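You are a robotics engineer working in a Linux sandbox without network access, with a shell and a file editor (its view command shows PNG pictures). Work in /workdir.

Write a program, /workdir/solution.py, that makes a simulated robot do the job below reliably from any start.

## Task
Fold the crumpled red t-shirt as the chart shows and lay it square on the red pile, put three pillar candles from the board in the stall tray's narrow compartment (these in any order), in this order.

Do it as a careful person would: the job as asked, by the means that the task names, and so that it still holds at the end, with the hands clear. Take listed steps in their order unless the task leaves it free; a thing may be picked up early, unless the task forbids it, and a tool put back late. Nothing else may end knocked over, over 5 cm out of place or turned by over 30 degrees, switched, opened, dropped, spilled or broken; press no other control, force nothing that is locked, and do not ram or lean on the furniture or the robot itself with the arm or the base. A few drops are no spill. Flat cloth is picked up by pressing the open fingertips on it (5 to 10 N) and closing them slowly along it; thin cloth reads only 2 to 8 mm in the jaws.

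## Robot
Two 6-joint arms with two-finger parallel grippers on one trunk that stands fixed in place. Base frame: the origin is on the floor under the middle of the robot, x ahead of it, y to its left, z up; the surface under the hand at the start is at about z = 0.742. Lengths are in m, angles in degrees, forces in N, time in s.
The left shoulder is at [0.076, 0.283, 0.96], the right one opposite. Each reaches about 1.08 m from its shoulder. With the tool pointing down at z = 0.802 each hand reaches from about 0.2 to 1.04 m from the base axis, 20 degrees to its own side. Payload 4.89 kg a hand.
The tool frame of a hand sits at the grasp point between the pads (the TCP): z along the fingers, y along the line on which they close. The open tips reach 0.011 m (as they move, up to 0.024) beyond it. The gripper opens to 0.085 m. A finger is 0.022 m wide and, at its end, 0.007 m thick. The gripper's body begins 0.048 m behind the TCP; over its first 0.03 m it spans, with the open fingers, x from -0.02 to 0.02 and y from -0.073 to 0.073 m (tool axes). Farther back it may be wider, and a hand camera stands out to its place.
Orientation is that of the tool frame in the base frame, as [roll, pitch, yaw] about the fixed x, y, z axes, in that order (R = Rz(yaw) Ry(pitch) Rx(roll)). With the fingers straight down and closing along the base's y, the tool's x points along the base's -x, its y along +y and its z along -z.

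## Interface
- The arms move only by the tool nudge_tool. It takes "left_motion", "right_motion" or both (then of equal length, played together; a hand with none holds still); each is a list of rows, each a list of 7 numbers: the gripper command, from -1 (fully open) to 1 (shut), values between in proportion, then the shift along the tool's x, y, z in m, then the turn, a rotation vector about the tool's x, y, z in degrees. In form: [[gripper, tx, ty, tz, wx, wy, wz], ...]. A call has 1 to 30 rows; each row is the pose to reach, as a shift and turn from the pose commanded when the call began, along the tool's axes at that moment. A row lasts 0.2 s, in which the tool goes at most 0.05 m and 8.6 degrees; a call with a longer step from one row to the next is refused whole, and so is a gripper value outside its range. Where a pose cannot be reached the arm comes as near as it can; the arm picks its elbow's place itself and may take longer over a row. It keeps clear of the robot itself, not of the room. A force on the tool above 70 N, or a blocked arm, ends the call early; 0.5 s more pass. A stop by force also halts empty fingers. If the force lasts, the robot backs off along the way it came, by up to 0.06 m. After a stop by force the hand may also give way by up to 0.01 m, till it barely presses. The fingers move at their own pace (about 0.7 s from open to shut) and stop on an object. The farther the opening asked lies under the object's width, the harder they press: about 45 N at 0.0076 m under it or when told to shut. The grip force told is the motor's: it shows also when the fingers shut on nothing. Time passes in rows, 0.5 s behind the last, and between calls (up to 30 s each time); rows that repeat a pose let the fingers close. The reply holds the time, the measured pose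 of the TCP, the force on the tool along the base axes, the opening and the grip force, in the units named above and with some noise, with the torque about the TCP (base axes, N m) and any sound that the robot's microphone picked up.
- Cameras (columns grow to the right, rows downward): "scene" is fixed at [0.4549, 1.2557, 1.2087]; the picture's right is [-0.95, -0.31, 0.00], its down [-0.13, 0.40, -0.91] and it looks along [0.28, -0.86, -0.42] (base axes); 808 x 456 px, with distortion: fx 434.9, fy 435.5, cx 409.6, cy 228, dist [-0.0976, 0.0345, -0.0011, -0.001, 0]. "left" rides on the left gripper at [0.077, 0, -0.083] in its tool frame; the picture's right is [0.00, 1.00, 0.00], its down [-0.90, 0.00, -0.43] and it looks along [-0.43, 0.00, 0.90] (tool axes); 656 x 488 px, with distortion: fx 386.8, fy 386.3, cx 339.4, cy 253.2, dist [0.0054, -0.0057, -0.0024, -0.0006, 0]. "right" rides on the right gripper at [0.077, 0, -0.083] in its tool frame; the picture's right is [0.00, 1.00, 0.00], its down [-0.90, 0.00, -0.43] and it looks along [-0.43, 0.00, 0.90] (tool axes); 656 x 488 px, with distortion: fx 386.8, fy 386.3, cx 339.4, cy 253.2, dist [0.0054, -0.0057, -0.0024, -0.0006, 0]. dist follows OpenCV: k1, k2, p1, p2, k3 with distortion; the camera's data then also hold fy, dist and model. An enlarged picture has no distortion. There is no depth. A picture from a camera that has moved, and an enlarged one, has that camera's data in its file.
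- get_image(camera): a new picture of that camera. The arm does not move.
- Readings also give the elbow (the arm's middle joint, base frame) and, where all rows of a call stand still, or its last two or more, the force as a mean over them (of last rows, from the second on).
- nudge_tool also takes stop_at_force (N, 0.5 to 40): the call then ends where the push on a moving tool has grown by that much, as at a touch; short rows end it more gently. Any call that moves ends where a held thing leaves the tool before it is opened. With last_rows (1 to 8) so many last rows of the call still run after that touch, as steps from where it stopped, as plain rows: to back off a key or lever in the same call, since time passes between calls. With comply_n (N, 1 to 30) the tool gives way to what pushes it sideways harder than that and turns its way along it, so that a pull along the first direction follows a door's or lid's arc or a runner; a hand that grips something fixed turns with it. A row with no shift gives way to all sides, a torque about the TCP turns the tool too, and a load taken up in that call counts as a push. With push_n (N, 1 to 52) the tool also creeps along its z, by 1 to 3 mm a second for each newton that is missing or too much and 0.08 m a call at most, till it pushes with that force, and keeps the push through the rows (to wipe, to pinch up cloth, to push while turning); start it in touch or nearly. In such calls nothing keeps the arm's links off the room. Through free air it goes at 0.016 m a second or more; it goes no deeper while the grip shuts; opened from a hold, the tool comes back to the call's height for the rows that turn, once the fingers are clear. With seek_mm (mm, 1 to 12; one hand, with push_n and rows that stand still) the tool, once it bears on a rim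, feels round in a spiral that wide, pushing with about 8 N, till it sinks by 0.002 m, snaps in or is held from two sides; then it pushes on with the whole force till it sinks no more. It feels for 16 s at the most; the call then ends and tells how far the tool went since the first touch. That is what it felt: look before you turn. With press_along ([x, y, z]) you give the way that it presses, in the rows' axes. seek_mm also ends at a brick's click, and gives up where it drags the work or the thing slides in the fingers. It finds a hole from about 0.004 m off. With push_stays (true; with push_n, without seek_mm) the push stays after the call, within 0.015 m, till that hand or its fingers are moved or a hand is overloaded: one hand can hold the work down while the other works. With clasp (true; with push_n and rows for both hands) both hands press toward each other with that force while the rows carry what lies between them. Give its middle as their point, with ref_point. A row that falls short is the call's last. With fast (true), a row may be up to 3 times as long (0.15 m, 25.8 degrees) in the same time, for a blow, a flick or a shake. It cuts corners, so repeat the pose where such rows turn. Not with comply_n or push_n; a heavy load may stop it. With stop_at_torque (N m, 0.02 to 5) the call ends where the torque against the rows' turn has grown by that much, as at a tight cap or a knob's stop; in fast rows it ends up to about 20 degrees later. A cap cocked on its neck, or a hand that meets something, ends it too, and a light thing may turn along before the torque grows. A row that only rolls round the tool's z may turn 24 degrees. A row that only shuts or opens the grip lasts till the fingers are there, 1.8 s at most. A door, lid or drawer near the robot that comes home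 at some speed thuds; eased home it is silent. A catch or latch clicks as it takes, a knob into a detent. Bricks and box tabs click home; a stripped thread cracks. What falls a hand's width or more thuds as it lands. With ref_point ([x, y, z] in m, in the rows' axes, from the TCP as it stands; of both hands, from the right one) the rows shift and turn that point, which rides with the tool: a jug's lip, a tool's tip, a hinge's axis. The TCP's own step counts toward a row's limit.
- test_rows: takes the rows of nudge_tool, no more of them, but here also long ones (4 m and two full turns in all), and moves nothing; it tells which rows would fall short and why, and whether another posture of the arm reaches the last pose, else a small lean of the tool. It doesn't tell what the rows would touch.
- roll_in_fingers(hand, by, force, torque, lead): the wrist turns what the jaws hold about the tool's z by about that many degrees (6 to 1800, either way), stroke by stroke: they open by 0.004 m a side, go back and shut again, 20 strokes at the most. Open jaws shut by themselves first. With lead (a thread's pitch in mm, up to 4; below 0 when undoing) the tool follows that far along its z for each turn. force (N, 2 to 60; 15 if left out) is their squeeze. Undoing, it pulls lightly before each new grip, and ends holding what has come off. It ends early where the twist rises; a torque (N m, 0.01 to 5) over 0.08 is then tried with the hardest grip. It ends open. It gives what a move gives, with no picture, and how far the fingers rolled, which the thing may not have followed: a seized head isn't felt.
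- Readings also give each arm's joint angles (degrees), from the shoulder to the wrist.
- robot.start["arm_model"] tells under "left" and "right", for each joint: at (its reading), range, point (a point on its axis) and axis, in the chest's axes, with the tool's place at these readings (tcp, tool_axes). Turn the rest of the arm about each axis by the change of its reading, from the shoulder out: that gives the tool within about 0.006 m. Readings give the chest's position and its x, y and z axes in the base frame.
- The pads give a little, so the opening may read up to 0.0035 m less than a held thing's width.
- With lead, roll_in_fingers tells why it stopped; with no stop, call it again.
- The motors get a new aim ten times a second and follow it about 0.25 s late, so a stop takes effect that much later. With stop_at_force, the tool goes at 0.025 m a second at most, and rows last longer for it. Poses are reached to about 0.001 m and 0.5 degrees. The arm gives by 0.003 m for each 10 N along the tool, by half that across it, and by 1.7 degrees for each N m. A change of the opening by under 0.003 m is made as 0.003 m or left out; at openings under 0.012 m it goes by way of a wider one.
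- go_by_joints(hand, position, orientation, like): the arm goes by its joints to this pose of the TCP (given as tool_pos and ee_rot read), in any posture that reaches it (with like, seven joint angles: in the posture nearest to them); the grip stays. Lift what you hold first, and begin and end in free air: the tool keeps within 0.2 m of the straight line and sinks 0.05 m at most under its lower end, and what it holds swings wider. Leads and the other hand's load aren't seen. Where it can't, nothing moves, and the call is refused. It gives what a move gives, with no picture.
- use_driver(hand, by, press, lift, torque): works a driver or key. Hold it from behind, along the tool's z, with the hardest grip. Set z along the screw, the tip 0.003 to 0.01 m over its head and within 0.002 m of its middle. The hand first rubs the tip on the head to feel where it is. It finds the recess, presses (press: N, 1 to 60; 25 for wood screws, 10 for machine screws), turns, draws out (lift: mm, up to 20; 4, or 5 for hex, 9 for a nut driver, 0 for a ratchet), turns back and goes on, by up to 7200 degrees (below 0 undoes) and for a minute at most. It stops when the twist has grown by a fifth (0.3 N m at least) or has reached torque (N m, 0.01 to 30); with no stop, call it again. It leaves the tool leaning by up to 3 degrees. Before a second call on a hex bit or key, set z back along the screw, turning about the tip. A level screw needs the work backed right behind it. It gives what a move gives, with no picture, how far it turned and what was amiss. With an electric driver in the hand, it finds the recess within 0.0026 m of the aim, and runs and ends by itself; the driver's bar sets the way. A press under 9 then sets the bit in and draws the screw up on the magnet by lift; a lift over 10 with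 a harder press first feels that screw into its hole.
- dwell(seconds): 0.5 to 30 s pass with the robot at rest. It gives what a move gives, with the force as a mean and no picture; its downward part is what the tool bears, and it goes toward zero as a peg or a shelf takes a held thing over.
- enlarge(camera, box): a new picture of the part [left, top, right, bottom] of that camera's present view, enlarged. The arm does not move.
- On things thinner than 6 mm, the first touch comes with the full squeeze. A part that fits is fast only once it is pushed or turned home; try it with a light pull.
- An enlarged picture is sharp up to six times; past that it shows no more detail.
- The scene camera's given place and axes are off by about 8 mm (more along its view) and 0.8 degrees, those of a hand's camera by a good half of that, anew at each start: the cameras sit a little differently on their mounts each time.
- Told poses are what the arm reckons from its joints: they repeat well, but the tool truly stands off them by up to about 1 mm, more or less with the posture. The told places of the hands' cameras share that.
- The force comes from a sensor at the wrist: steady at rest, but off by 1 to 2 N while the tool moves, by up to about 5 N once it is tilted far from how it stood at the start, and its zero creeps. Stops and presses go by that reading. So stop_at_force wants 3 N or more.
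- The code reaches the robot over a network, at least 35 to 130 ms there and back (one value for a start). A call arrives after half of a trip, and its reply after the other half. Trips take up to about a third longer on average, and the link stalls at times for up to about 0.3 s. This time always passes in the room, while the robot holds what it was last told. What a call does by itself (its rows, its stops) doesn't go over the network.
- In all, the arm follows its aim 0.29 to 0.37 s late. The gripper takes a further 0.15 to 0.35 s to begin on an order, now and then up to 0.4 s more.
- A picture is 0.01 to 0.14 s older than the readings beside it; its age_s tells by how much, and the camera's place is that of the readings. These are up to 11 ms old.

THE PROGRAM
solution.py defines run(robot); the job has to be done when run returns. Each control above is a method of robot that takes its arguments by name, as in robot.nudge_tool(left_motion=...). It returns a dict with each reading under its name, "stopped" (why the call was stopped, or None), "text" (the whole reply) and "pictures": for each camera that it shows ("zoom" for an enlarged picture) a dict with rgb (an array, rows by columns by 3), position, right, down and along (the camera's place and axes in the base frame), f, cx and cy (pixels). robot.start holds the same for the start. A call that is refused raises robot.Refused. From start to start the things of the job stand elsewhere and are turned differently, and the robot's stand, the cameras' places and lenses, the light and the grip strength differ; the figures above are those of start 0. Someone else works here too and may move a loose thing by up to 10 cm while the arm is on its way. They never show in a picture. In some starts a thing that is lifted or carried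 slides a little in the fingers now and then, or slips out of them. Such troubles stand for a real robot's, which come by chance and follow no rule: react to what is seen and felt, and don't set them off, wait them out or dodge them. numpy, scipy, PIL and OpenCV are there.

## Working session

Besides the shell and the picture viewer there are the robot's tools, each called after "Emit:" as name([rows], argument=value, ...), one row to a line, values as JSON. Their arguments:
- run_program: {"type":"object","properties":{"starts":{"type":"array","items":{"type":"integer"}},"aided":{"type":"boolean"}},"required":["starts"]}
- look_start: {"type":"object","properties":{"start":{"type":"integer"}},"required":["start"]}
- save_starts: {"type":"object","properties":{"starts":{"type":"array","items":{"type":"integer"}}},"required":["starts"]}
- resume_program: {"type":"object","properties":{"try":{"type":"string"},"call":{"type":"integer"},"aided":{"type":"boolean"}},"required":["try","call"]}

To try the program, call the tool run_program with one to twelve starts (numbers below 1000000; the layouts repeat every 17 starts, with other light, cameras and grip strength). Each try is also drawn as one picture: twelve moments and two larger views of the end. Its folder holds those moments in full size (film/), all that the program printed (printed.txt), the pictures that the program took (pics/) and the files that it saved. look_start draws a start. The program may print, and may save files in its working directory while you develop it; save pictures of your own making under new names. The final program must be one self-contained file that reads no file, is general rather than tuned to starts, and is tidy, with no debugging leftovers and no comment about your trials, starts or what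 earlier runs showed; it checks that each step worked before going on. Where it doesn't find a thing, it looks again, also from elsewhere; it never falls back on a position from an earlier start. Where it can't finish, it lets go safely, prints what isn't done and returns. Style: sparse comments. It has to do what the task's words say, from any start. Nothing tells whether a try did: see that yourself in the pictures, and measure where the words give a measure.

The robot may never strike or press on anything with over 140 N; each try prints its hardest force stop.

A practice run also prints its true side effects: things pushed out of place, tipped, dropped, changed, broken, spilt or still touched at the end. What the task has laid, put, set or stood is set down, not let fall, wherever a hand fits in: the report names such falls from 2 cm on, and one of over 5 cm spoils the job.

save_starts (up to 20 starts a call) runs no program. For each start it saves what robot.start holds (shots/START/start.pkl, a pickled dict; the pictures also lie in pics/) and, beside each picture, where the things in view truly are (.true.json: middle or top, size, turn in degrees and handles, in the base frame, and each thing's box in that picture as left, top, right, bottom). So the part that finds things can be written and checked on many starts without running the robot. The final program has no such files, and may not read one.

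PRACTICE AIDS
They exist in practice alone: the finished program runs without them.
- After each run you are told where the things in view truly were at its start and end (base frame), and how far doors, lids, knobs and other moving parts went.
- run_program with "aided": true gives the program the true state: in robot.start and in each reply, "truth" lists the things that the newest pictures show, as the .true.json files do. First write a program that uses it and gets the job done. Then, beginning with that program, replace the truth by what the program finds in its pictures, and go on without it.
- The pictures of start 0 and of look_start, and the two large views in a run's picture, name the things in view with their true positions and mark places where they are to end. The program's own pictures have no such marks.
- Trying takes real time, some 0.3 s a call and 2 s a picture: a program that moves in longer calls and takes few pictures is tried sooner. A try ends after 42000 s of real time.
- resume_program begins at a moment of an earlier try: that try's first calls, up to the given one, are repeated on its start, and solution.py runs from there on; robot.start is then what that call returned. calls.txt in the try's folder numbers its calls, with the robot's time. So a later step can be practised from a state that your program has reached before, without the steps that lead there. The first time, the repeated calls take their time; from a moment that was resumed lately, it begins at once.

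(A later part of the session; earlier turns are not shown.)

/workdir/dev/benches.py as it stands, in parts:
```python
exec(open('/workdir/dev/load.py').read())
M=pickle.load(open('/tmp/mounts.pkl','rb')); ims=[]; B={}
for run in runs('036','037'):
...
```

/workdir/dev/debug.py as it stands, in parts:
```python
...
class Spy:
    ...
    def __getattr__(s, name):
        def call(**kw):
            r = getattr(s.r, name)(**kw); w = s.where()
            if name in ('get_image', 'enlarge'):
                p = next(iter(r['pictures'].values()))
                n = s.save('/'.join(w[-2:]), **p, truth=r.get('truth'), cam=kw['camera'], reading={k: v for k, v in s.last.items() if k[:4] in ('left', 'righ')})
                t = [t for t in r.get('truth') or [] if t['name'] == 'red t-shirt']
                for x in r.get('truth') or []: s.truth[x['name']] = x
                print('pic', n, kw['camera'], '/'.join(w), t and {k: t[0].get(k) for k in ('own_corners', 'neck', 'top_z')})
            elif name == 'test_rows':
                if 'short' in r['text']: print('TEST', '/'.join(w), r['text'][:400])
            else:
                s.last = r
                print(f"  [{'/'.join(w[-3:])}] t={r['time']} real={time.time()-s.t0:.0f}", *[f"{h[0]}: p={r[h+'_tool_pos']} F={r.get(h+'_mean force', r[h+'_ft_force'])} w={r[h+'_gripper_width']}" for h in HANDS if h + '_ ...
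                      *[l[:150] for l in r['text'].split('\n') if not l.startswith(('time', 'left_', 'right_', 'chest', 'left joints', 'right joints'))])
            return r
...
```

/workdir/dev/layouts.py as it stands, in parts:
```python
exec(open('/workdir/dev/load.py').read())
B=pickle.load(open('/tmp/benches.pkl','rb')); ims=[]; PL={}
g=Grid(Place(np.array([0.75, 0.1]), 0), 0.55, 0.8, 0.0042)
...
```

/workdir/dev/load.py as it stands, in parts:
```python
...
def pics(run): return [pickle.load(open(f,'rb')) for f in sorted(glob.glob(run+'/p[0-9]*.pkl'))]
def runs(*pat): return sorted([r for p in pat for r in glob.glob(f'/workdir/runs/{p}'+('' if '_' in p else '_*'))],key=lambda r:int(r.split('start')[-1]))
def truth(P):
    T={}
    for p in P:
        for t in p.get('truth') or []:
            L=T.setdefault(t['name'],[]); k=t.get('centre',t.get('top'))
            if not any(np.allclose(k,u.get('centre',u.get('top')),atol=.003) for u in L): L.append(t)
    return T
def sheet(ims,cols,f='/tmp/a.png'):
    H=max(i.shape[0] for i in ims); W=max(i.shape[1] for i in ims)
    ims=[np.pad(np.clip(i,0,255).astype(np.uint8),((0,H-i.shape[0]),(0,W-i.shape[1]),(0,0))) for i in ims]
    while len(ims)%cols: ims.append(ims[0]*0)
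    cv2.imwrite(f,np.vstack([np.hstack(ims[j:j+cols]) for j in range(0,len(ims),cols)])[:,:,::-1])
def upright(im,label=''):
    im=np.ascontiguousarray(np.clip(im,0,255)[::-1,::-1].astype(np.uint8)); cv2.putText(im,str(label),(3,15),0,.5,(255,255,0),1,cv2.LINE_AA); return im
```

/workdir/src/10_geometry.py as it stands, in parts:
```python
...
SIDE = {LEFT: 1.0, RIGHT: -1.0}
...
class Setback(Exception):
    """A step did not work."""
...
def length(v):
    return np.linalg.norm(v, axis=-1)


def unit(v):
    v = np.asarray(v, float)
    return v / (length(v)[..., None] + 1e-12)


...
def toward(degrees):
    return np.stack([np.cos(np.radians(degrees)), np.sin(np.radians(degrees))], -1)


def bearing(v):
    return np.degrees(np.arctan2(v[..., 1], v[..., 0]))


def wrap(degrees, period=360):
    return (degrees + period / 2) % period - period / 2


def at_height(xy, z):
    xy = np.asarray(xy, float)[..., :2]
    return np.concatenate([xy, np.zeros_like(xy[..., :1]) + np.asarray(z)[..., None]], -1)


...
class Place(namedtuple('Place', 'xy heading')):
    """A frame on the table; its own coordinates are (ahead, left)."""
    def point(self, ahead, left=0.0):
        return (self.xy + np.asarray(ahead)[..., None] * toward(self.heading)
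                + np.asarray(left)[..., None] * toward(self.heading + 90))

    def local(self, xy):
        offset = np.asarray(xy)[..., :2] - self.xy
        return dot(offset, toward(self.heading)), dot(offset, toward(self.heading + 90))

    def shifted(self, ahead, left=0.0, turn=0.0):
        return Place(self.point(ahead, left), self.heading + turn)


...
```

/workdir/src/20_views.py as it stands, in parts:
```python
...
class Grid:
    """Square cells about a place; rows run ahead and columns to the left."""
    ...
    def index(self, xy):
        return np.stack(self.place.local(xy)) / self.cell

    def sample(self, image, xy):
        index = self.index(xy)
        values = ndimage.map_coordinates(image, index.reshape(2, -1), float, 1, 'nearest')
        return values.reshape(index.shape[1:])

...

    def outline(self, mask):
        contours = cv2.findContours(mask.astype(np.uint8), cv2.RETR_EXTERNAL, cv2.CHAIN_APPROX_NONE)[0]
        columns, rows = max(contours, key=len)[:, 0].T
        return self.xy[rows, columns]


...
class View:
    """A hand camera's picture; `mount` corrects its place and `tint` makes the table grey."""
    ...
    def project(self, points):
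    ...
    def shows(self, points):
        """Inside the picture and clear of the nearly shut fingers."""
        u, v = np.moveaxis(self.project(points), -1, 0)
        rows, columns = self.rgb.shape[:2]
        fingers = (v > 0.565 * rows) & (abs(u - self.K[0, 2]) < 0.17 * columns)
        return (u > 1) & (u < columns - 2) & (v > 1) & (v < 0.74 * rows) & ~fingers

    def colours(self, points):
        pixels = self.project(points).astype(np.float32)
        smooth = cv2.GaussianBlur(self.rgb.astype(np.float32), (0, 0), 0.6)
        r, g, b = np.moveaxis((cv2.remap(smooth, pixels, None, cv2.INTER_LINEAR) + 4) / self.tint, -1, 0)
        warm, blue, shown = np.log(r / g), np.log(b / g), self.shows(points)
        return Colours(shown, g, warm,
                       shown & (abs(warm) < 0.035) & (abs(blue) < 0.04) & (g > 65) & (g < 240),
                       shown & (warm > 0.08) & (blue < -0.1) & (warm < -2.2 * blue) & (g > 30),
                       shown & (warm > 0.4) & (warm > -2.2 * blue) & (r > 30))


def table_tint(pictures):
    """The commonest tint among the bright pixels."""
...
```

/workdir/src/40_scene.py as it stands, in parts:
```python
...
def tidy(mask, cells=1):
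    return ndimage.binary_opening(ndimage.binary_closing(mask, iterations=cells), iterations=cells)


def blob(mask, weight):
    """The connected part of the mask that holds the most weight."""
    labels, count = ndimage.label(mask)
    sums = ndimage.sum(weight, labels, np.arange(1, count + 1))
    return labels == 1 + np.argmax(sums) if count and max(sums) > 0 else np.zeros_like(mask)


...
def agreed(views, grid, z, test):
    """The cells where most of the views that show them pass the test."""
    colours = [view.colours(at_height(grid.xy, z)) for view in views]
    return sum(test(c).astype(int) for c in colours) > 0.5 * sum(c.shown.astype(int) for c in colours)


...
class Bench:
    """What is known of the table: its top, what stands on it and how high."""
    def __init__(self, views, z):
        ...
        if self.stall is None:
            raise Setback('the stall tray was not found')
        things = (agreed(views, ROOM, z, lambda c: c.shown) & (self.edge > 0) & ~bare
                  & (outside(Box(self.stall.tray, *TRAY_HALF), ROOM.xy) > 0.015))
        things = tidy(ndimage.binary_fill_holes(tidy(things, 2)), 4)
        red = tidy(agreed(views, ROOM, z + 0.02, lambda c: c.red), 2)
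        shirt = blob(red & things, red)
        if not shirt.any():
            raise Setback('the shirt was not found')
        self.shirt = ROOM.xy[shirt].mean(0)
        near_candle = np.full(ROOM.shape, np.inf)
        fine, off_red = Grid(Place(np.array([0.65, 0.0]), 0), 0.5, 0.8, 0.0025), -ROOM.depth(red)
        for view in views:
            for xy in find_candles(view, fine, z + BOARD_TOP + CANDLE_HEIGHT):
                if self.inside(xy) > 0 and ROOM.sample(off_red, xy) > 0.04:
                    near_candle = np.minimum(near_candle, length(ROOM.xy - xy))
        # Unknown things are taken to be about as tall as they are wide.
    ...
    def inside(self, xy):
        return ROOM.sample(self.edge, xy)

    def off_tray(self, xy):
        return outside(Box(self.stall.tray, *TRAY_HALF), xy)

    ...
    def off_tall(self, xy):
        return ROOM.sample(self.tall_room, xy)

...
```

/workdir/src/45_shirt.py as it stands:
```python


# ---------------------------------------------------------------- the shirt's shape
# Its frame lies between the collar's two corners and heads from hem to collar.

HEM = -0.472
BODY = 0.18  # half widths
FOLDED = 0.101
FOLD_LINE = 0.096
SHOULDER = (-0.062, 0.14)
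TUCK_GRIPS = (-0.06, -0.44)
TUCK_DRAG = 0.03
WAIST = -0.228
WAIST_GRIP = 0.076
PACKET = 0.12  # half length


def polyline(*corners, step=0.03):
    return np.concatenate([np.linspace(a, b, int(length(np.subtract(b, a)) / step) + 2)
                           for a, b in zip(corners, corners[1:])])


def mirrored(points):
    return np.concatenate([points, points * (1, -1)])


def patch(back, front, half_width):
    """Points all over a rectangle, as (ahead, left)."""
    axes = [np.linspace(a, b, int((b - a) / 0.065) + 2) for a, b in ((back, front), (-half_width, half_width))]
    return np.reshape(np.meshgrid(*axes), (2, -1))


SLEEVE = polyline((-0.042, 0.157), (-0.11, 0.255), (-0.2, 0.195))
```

View /tmp/a.png

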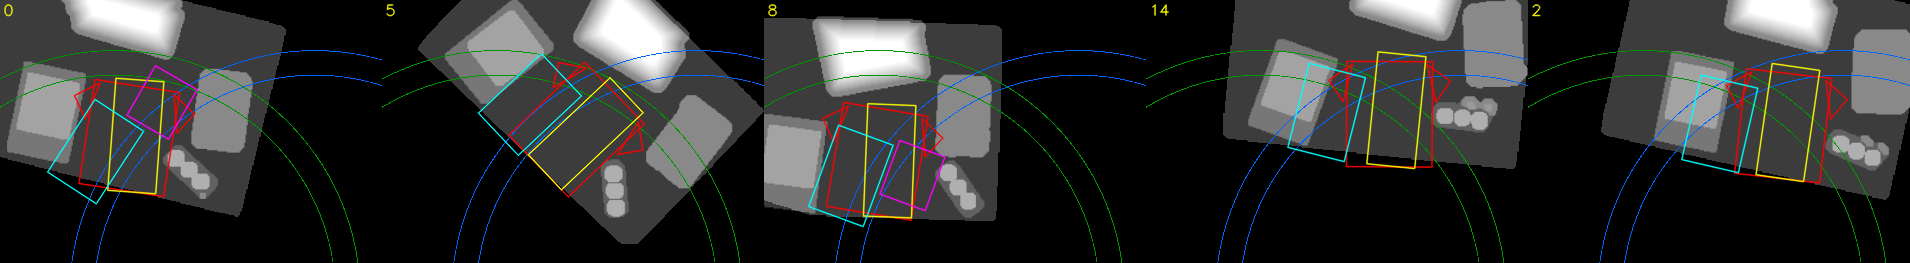

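```bash
cd /workdir && python3 - <<'E'
s=open('src/20_views.py').read()
a=s.index('        """Inside the picture and clear'); b=s.index('    def colours')
s=s[:a]+'''        """Inside the picture and clear of the open fingers."""
        u, v = np.moveaxis(self.project(points), -1, 0)
        rows, columns = self.rgb.shape[:2]
        fingers = (v > 0.61 * rows) & (abs(u - self.K[0, 2]) > 0.17 * columns)
        return (u > 1) & (u < columns - 2) & (v > 1) & (v < 0.9 * rows) & ~fingers

'''+s[b:]
open('src/20_views.py','w').write(s)
E
cat >> src/45_shirt.py <<'E'
COLLAR = mirrored(polyline((-0.026, 0), (-0.022, 0.028), (-0.002, 0.054), (-0.042, 0.15), step=0.012))
TRUNK = mirrored(polyline((-0.24, BODY), (HEM, BODY), (HEM, 0)))


class Cloth:
    """The shirt as seen from above."""

    def __init__(self, views, bench, height=0.005):
        self.bench = bench
        self.grid = grid = Grid(Place(bench.shirt, 0), 0.5, 0.5, 0.002)
        red = agreed(views, grid, bench.z + height, lambda c: c.red) & self.known(grid.xy)
        self.mask = ndimage.binary_fill_holes(blob(tidy(red), red))
        if self.mask.sum() * grid.cell ** 2 < 0.012:
            raise Setback('the shirt was not found')
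        self.middle = grid.xy[self.mask].mean(0)
        self.depths = grid.depth(self.mask)
        self.outline = grid.outline(self.mask)
        self.printed = grid.xy[~red & (self.depths > 0.015)]

    def known(self, xy):
        return (self.bench.off_tray(xy) > -0.005) & (self.bench.off_tall(xy) > -0.03)

    def depth(self, xy):
        return self.grid.sample(self.depths, xy)

    def misses(self, place, shape):
        points = place.point(*shape.T)
        return self.depth(points) * (self.bench.off_tray(points) > 0) * (self.bench.inside(points) > 0)

    def fit(self, place, shape):
        """The nearest place that puts the shape on the outline."""
        x = optimize.least_squares(lambda x: self.misses(place.shifted(*x), shape), np.zeros(3),
                                   loss='soft_l1', f_scale=0.002, x_scale=[0.01, 0.01, 3]).x
        return place.shifted(*x)

    def collar(self):
        """The shirt's frame as the collar and shoulders tell it, if they lie on the outline."""
        def misfit(place):
            chest = self.depth(place.point(*patch(-0.08, -0.06, 0.1)))
            line = np.clip(self.depth(place.point(*COLLAR.T)), -0.012, 0.012)
            return np.sqrt((line ** 2).mean(-1)) + np.maximum(0.01 - chest, 0).mean(-1)

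        spots, headings = self.outline[::2], np.arange(-180, 180, 5)
        misfits = misfit(Place(spots[:, None, None], headings[:, None]).shifted(-COLLAR[0, 0]))
        i, j = np.unravel_index(misfits.argmin(), misfits.shape)
        place = self.fit(Place(spots[i], headings[j]).shifted(-COLLAR[0, 0]), COLLAR)
        self.misfit = misfit(place)
        return place if misfit(place) < 0.0045 else None

    def corners(self):
        """Points of the outline, the way into the cloth from each, and how blunt it is there."""
        cells = self.grid.xy[::2, ::2][self.mask[::2, ::2]]
        near = length(self.outline[:, None] - cells) < 0.045
        return self.outline, unit(near @ cells / near.sum(1)[:, None] - self.outline), near.sum(1) / 400
E
cat > /tmp/t.py <<'E'
exec(open('/workdir/dev/load.py').read())
B=pickle.load(open('/tmp/benches.pkl','rb')); b=Bench.__new__(Bench); b.__dict__=B[3]; b.shirt=np.array([.62,.1]); b.z=.7445
L=[('006_start3',8),('006_start37',8),('015_start37',7),('029_start37',4),('030_start37',3)]
ims=[]
for r,i in L:
    p=pics('/workdir/runs/'+r)[i-1]; v=View(p,tint=table_tint([p])); t0=time.time(); c=Cloth([v],b); pl=c.collar(); print(r,pl,c.misfit,time.time()-t0)
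    g=Grid(Place(b.shirt,0),.3,.3,.001); im=cv2.remap(v.rgb,v.project(at_height(g.xy,b.z+.005)).astype(np.float32),None,1)
    def dots(P,col):
        for q in g.index(P).T: cv2.circle(im,(int(q[1]),int(q[0])),1,col,-1)
    dots(c.outline[::3],(0,0,255))
    if pl: dots(pl.point(*np.vstack([COLLAR,TRUNK,mirrored(SLEEVE),mirrored(np.array([SHOULDER]))]).T),(0,255,0))
    o,d,bl=c.corners(); k=bl.argmin(); dots(o[k]+d[k]*np.linspace(0,.02,8)[:,None],(255,255,0)); print(bl[k])
    ims.append(upright(im,r))
sheet(ims[:3],3)
E
python3 /tmp/t.py
```

```text
006_start3 None 0.0053597163436515756 0.21240997314453125
0.18
006_start37 Place(xy=array([0.6752, 0.2189]), heading=np.float64(48.17217127698458)) 0.003949846787993915 0.1752166748046875
0.195
015_start37 Place(xy=array([0.8496, 0.1004]), heading=np.float64(-0.4405907191606612)) 0.002304192176160387 0.19631028175354004
0.2725
029_start37 None 0.005594009082554386 0.18862223625183105
0.265
030_start37 None 0.0058899930731819575 0.1823716163635254
0.2725
```

View /tmp/a.png

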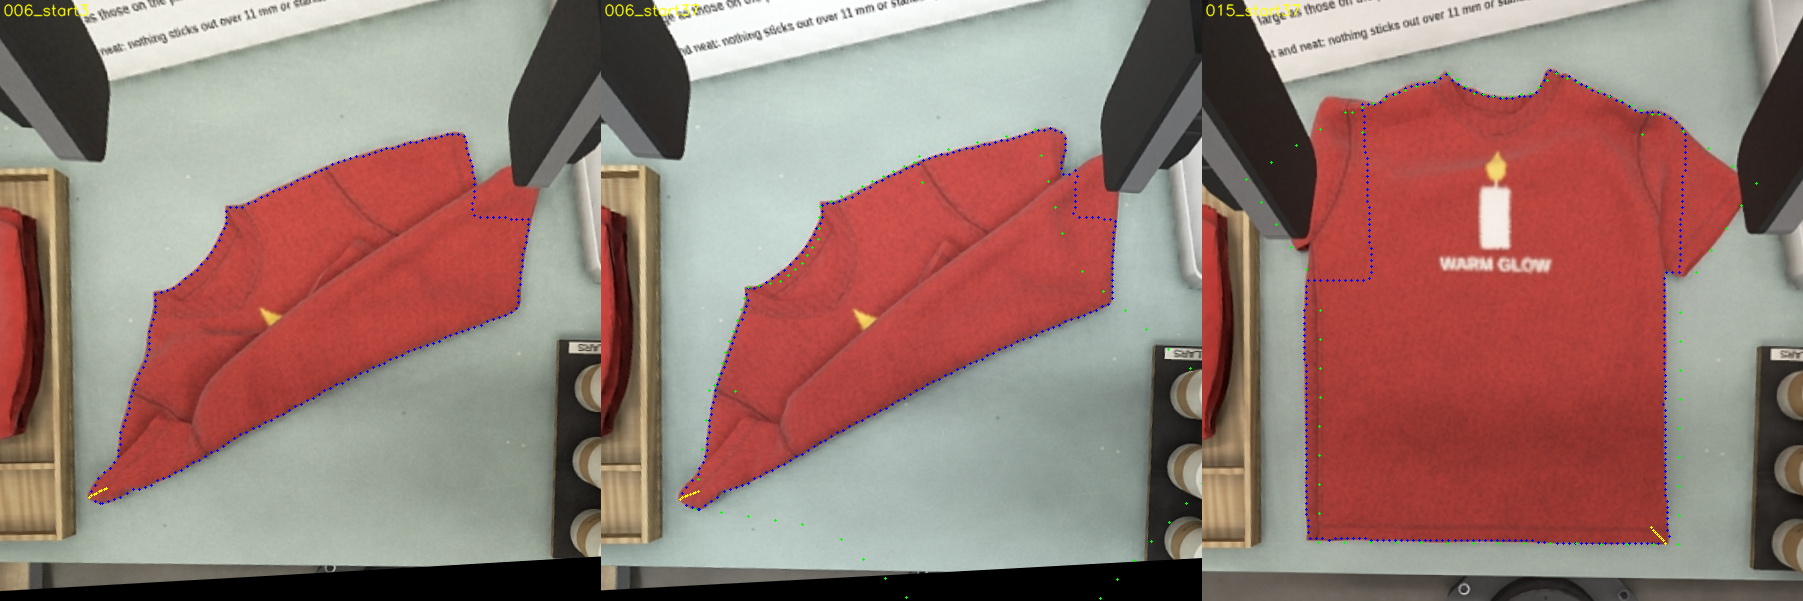

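```bash
cd /workdir && python3 - <<'E'
s=open('src/45_shirt.py').read()
a=s.index('    def collar(self):'); b=s.index('    def corners(self):')
s=s[:a]+'''    def collar(self):
        """Two corners of the outline with a hollow between them and a shoulder to either side."""
        line = ndimage.gaussian_filter1d(self.outline, 1.0, 0, mode='wrap')
        arc = np.cumsum(length(line - np.roll(line, 1, 0)))

        def at(s):
            return np.stack([np.interp(s, arc, part, period=arc[-1]) for part in line.T], -1)

        middle, half = (part.reshape(-1, 1) for part in np.meshgrid(arc, np.arange(0.05, 0.072, 0.002)))
        sides = np.array([SIDE[hand] for hand in HANDS])
        ends = middle + half * sides
        tips, shoulders = at(ends), at(ends + 0.095 * sides)
        across = tips[:, :1] - tips[:, 1:]
        place = Place(tips.mean(1, keepdims=True), bearing(across) - 90)
        turns = wrap(bearing(at(ends + 0.015) - tips) - bearing(tips - at(ends - 0.015)))
        drop, width = place.local(shoulders)
        misfit = (np.hstack([(length(across) - 0.112) / 0.01, (place.local(at(middle))[0] + 0.02) / 0.009,
                             np.minimum(turns - 70, 0) / 14, (drop + 0.04) / 0.025,
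                             (width * sides - 0.14) / 0.012]) ** 2).sum(1)
        best = misfit.argmin()
        self.misfit = misfit[best]
        if misfit[best] > 9:
            return None
        place = Place(place.xy[best, 0], wrap(place.heading[best, 0]))
        return Collar(place, dict(zip(HANDS, shoulders[best] - 0.024 * toward(place.heading + 10 * sides))))

'''+s[b:]
s=s.replace("class Cloth:","Collar = namedtuple('Collar', 'place grips')\n\n\nclass Cloth:").replace("(HEM, 0)))\n\n\nCollar","(HEM, 0)))\n\nCollar")
open('src/45_shirt.py','w').write(s)
s=open('src/20_views.py').read()
s=s.replace('''    def outline(self, mask):
''','''    def outline(self, mask):
        """Anticlockwise, seen from above."""
''')
open('src/20_views.py','w').write(s)
s=open('/tmp/t.py').read()
s=s.replace("if pl: dots(pl.point(*np.vstack([COLLAR,TRUNK,mirrored(SLEEVE),mirrored(np.array([SHOULDER]))]).T),(0,255,0))","print(cv2.contourArea(np.float32(c.outline),True))")
open('/tmp/t.py','w').write(s)
E
python3 /tmp/t.py
cat > /tmp/t2.py <<'E'
exec(open('/workdir/dev/load.py').read())
def shows(self, points):
        u, v = np.moveaxis(self.project(points), -1, 0)
        rows, columns = self.rgb.shape[:2]
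        fingers = (v > 0.565 * rows) & (abs(u - self.K[0, 2]) < 0.17 * columns)
        return (u > 1) & (u < columns - 2) & (v > 1) & (v < 0.74 * rows) & ~fingers
View.shows=shows
M=pickle.load(open('/tmp/mounts.pkl','rb')); ims=[]; B=pickle.load(open('/tmp/benches.pkl','rb'))
for run in runs('036','037'):
    P=pics(run); T=truth(P); k=int(run.split('start')[-1]); b=Bench.__new__(Bench); b.__dict__=B[k]
    tint={h:table_tint([p for p in P if p['cam']==h]) for h in HANDS}
    V=[View(p,M[run][p['cam']],tint[p['cam']]) for p in P]
    c=Cloth(V,b,.02); c.collar(); o,d,bl=c.corners(); j=bl.argmin()
    own=np.array(T['red t-shirt'][0]['own_corners'])
    print(k,round(c.misfit),bl[j],bl[length(o-o[j])>.05].min(),length(own[:,:2]-o[j]).round(3),own[:,2]-b.z)
    g=Grid(Place(b.shirt,0),.17,.15,.0013); pts=at_height(g.xy,b.z+.02); v=max(V,key=lambda v:v.shows(pts).mean()-length(v.eye[:2]-b.shirt))
    im=cv2.remap(v.rgb,v.project(pts).astype(np.float32),None,1)
    def dots(P,col,r=1):
        for q in g.index(P).T: cv2.circle(im,(int(q[1]),int(q[0])),r,col,-1)
    dots(o[::3],(0,0,255)); dots(o[j]+d[j]*np.linspace(0,.02,8)[:,None],(255,255,0)); dots(own,(0,255,0),2)
    ims.append(upright(im,k))
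sheet(ims,6)
E
python3 /tmp/t2.py
```

```text
006_start3 Collar(place=Place(xy=array([0.6701, 0.2081]), heading=np.float64(50.0505369889639)), grips={'left': array([0.5244, 0.2457]), 'right': array([0.7298, 0.0693])}) 0.38734026545338995 0.11983203887939453
0.07684800138091465
0.18
006_start37 Collar(place=Place(xy=array([0.672 , 0.2175]), heading=np.float64(48.16674759023263)), grips={'left': array([0.5277, 0.2617]), 'right': array([0.7332, 0.0799])}) 0.4155333641692456 0.1013956069946289
0.07879000058284935
0.195
015_start37 Collar(place=Place(xy=array([0.8472, 0.104 ]), heading=np.float64(2.263521776250059)), grips={'left': array([0.7868, 0.2348]), 'right': array([ 0.7846, -0.0318])}) 0.9743982081750313 0.09797334671020508
0.15200600316101368
0.2725
029_start37 None 11.377160078628918 0.10025167465209961
0.12780800184719981
0.265
030_start37 None 18.370688941479475 0.09639883041381836
0.10403199968662362
0.2725
0 32 0.265 0.3025 [0.178 0.01  0.139 0.16 ] [0.005 0.006 0.005 0.005]
1 29 0.2625 0.2975 [0.177 0.015 0.144 0.162] [0.006 0.006 0.005 0.005]
2 35 0.25 0.3 [0.183 0.018 0.148 0.167] [0.005 0.005 0.005 0.005]
3 34 0.255 0.315 [0.177 0.008 0.137 0.159] [0.005 0.005 0.005 0.005]
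4 36 0.2425 0.315 [0.179 0.013 0.142 0.162] [0.005 0.005 0.005 0.005]
5 30 0.25 0.2975 [0.177 0.012 0.141 0.161] [0.005 0.005 0.005 0.005]
6 34 0.2575 0.3125 [0.179 0.01  0.14  0.161] [0.006 0.006 0.005 0.005]
7 32 0.2525 0.3075 [0.177 0.008 0.138 0.159] [0.006 0.006 0.005 0.005]
8 34 0.2575 0.3075 [0.177 0.009 0.139 0.159] [0.006 0.006 0.005 0.005]
9 30 0.23 0.31 [0.183 0.02  0.15  0.169] [0.006 0.006 0.005 0.005]
10 30 0.255 0.3125 [0.179 0.012 0.142 0.162] [0.006 0.006 0.005 0.005]
11 33 0.2575 0.315 [0.178 0.012 0.142 0.162] [0.005 0.005 0.005 0.005]
12 34 0.2525 0.3 [0.178 0.009 0.139 0.16 ] [0.005 0.005 0.005 0.005]
13 32 0.255 0.29 [0.179 0.017 0.146 0.164] [0.006 0.006 0.005 0.005]
14 35 0.245 0.295 [0.185 0.023 0.153 0.171] [0.005 0.005 0.005 0.004]
15 35 0.23 0.29 [0.186 0.024 0.153 0.172] [0.006 0.006 0.005 0.005]
16 32 0.2525 0.31 [0.178 0.013 0.143 0.163] [0.005 0.005 0.005 0.005]
```

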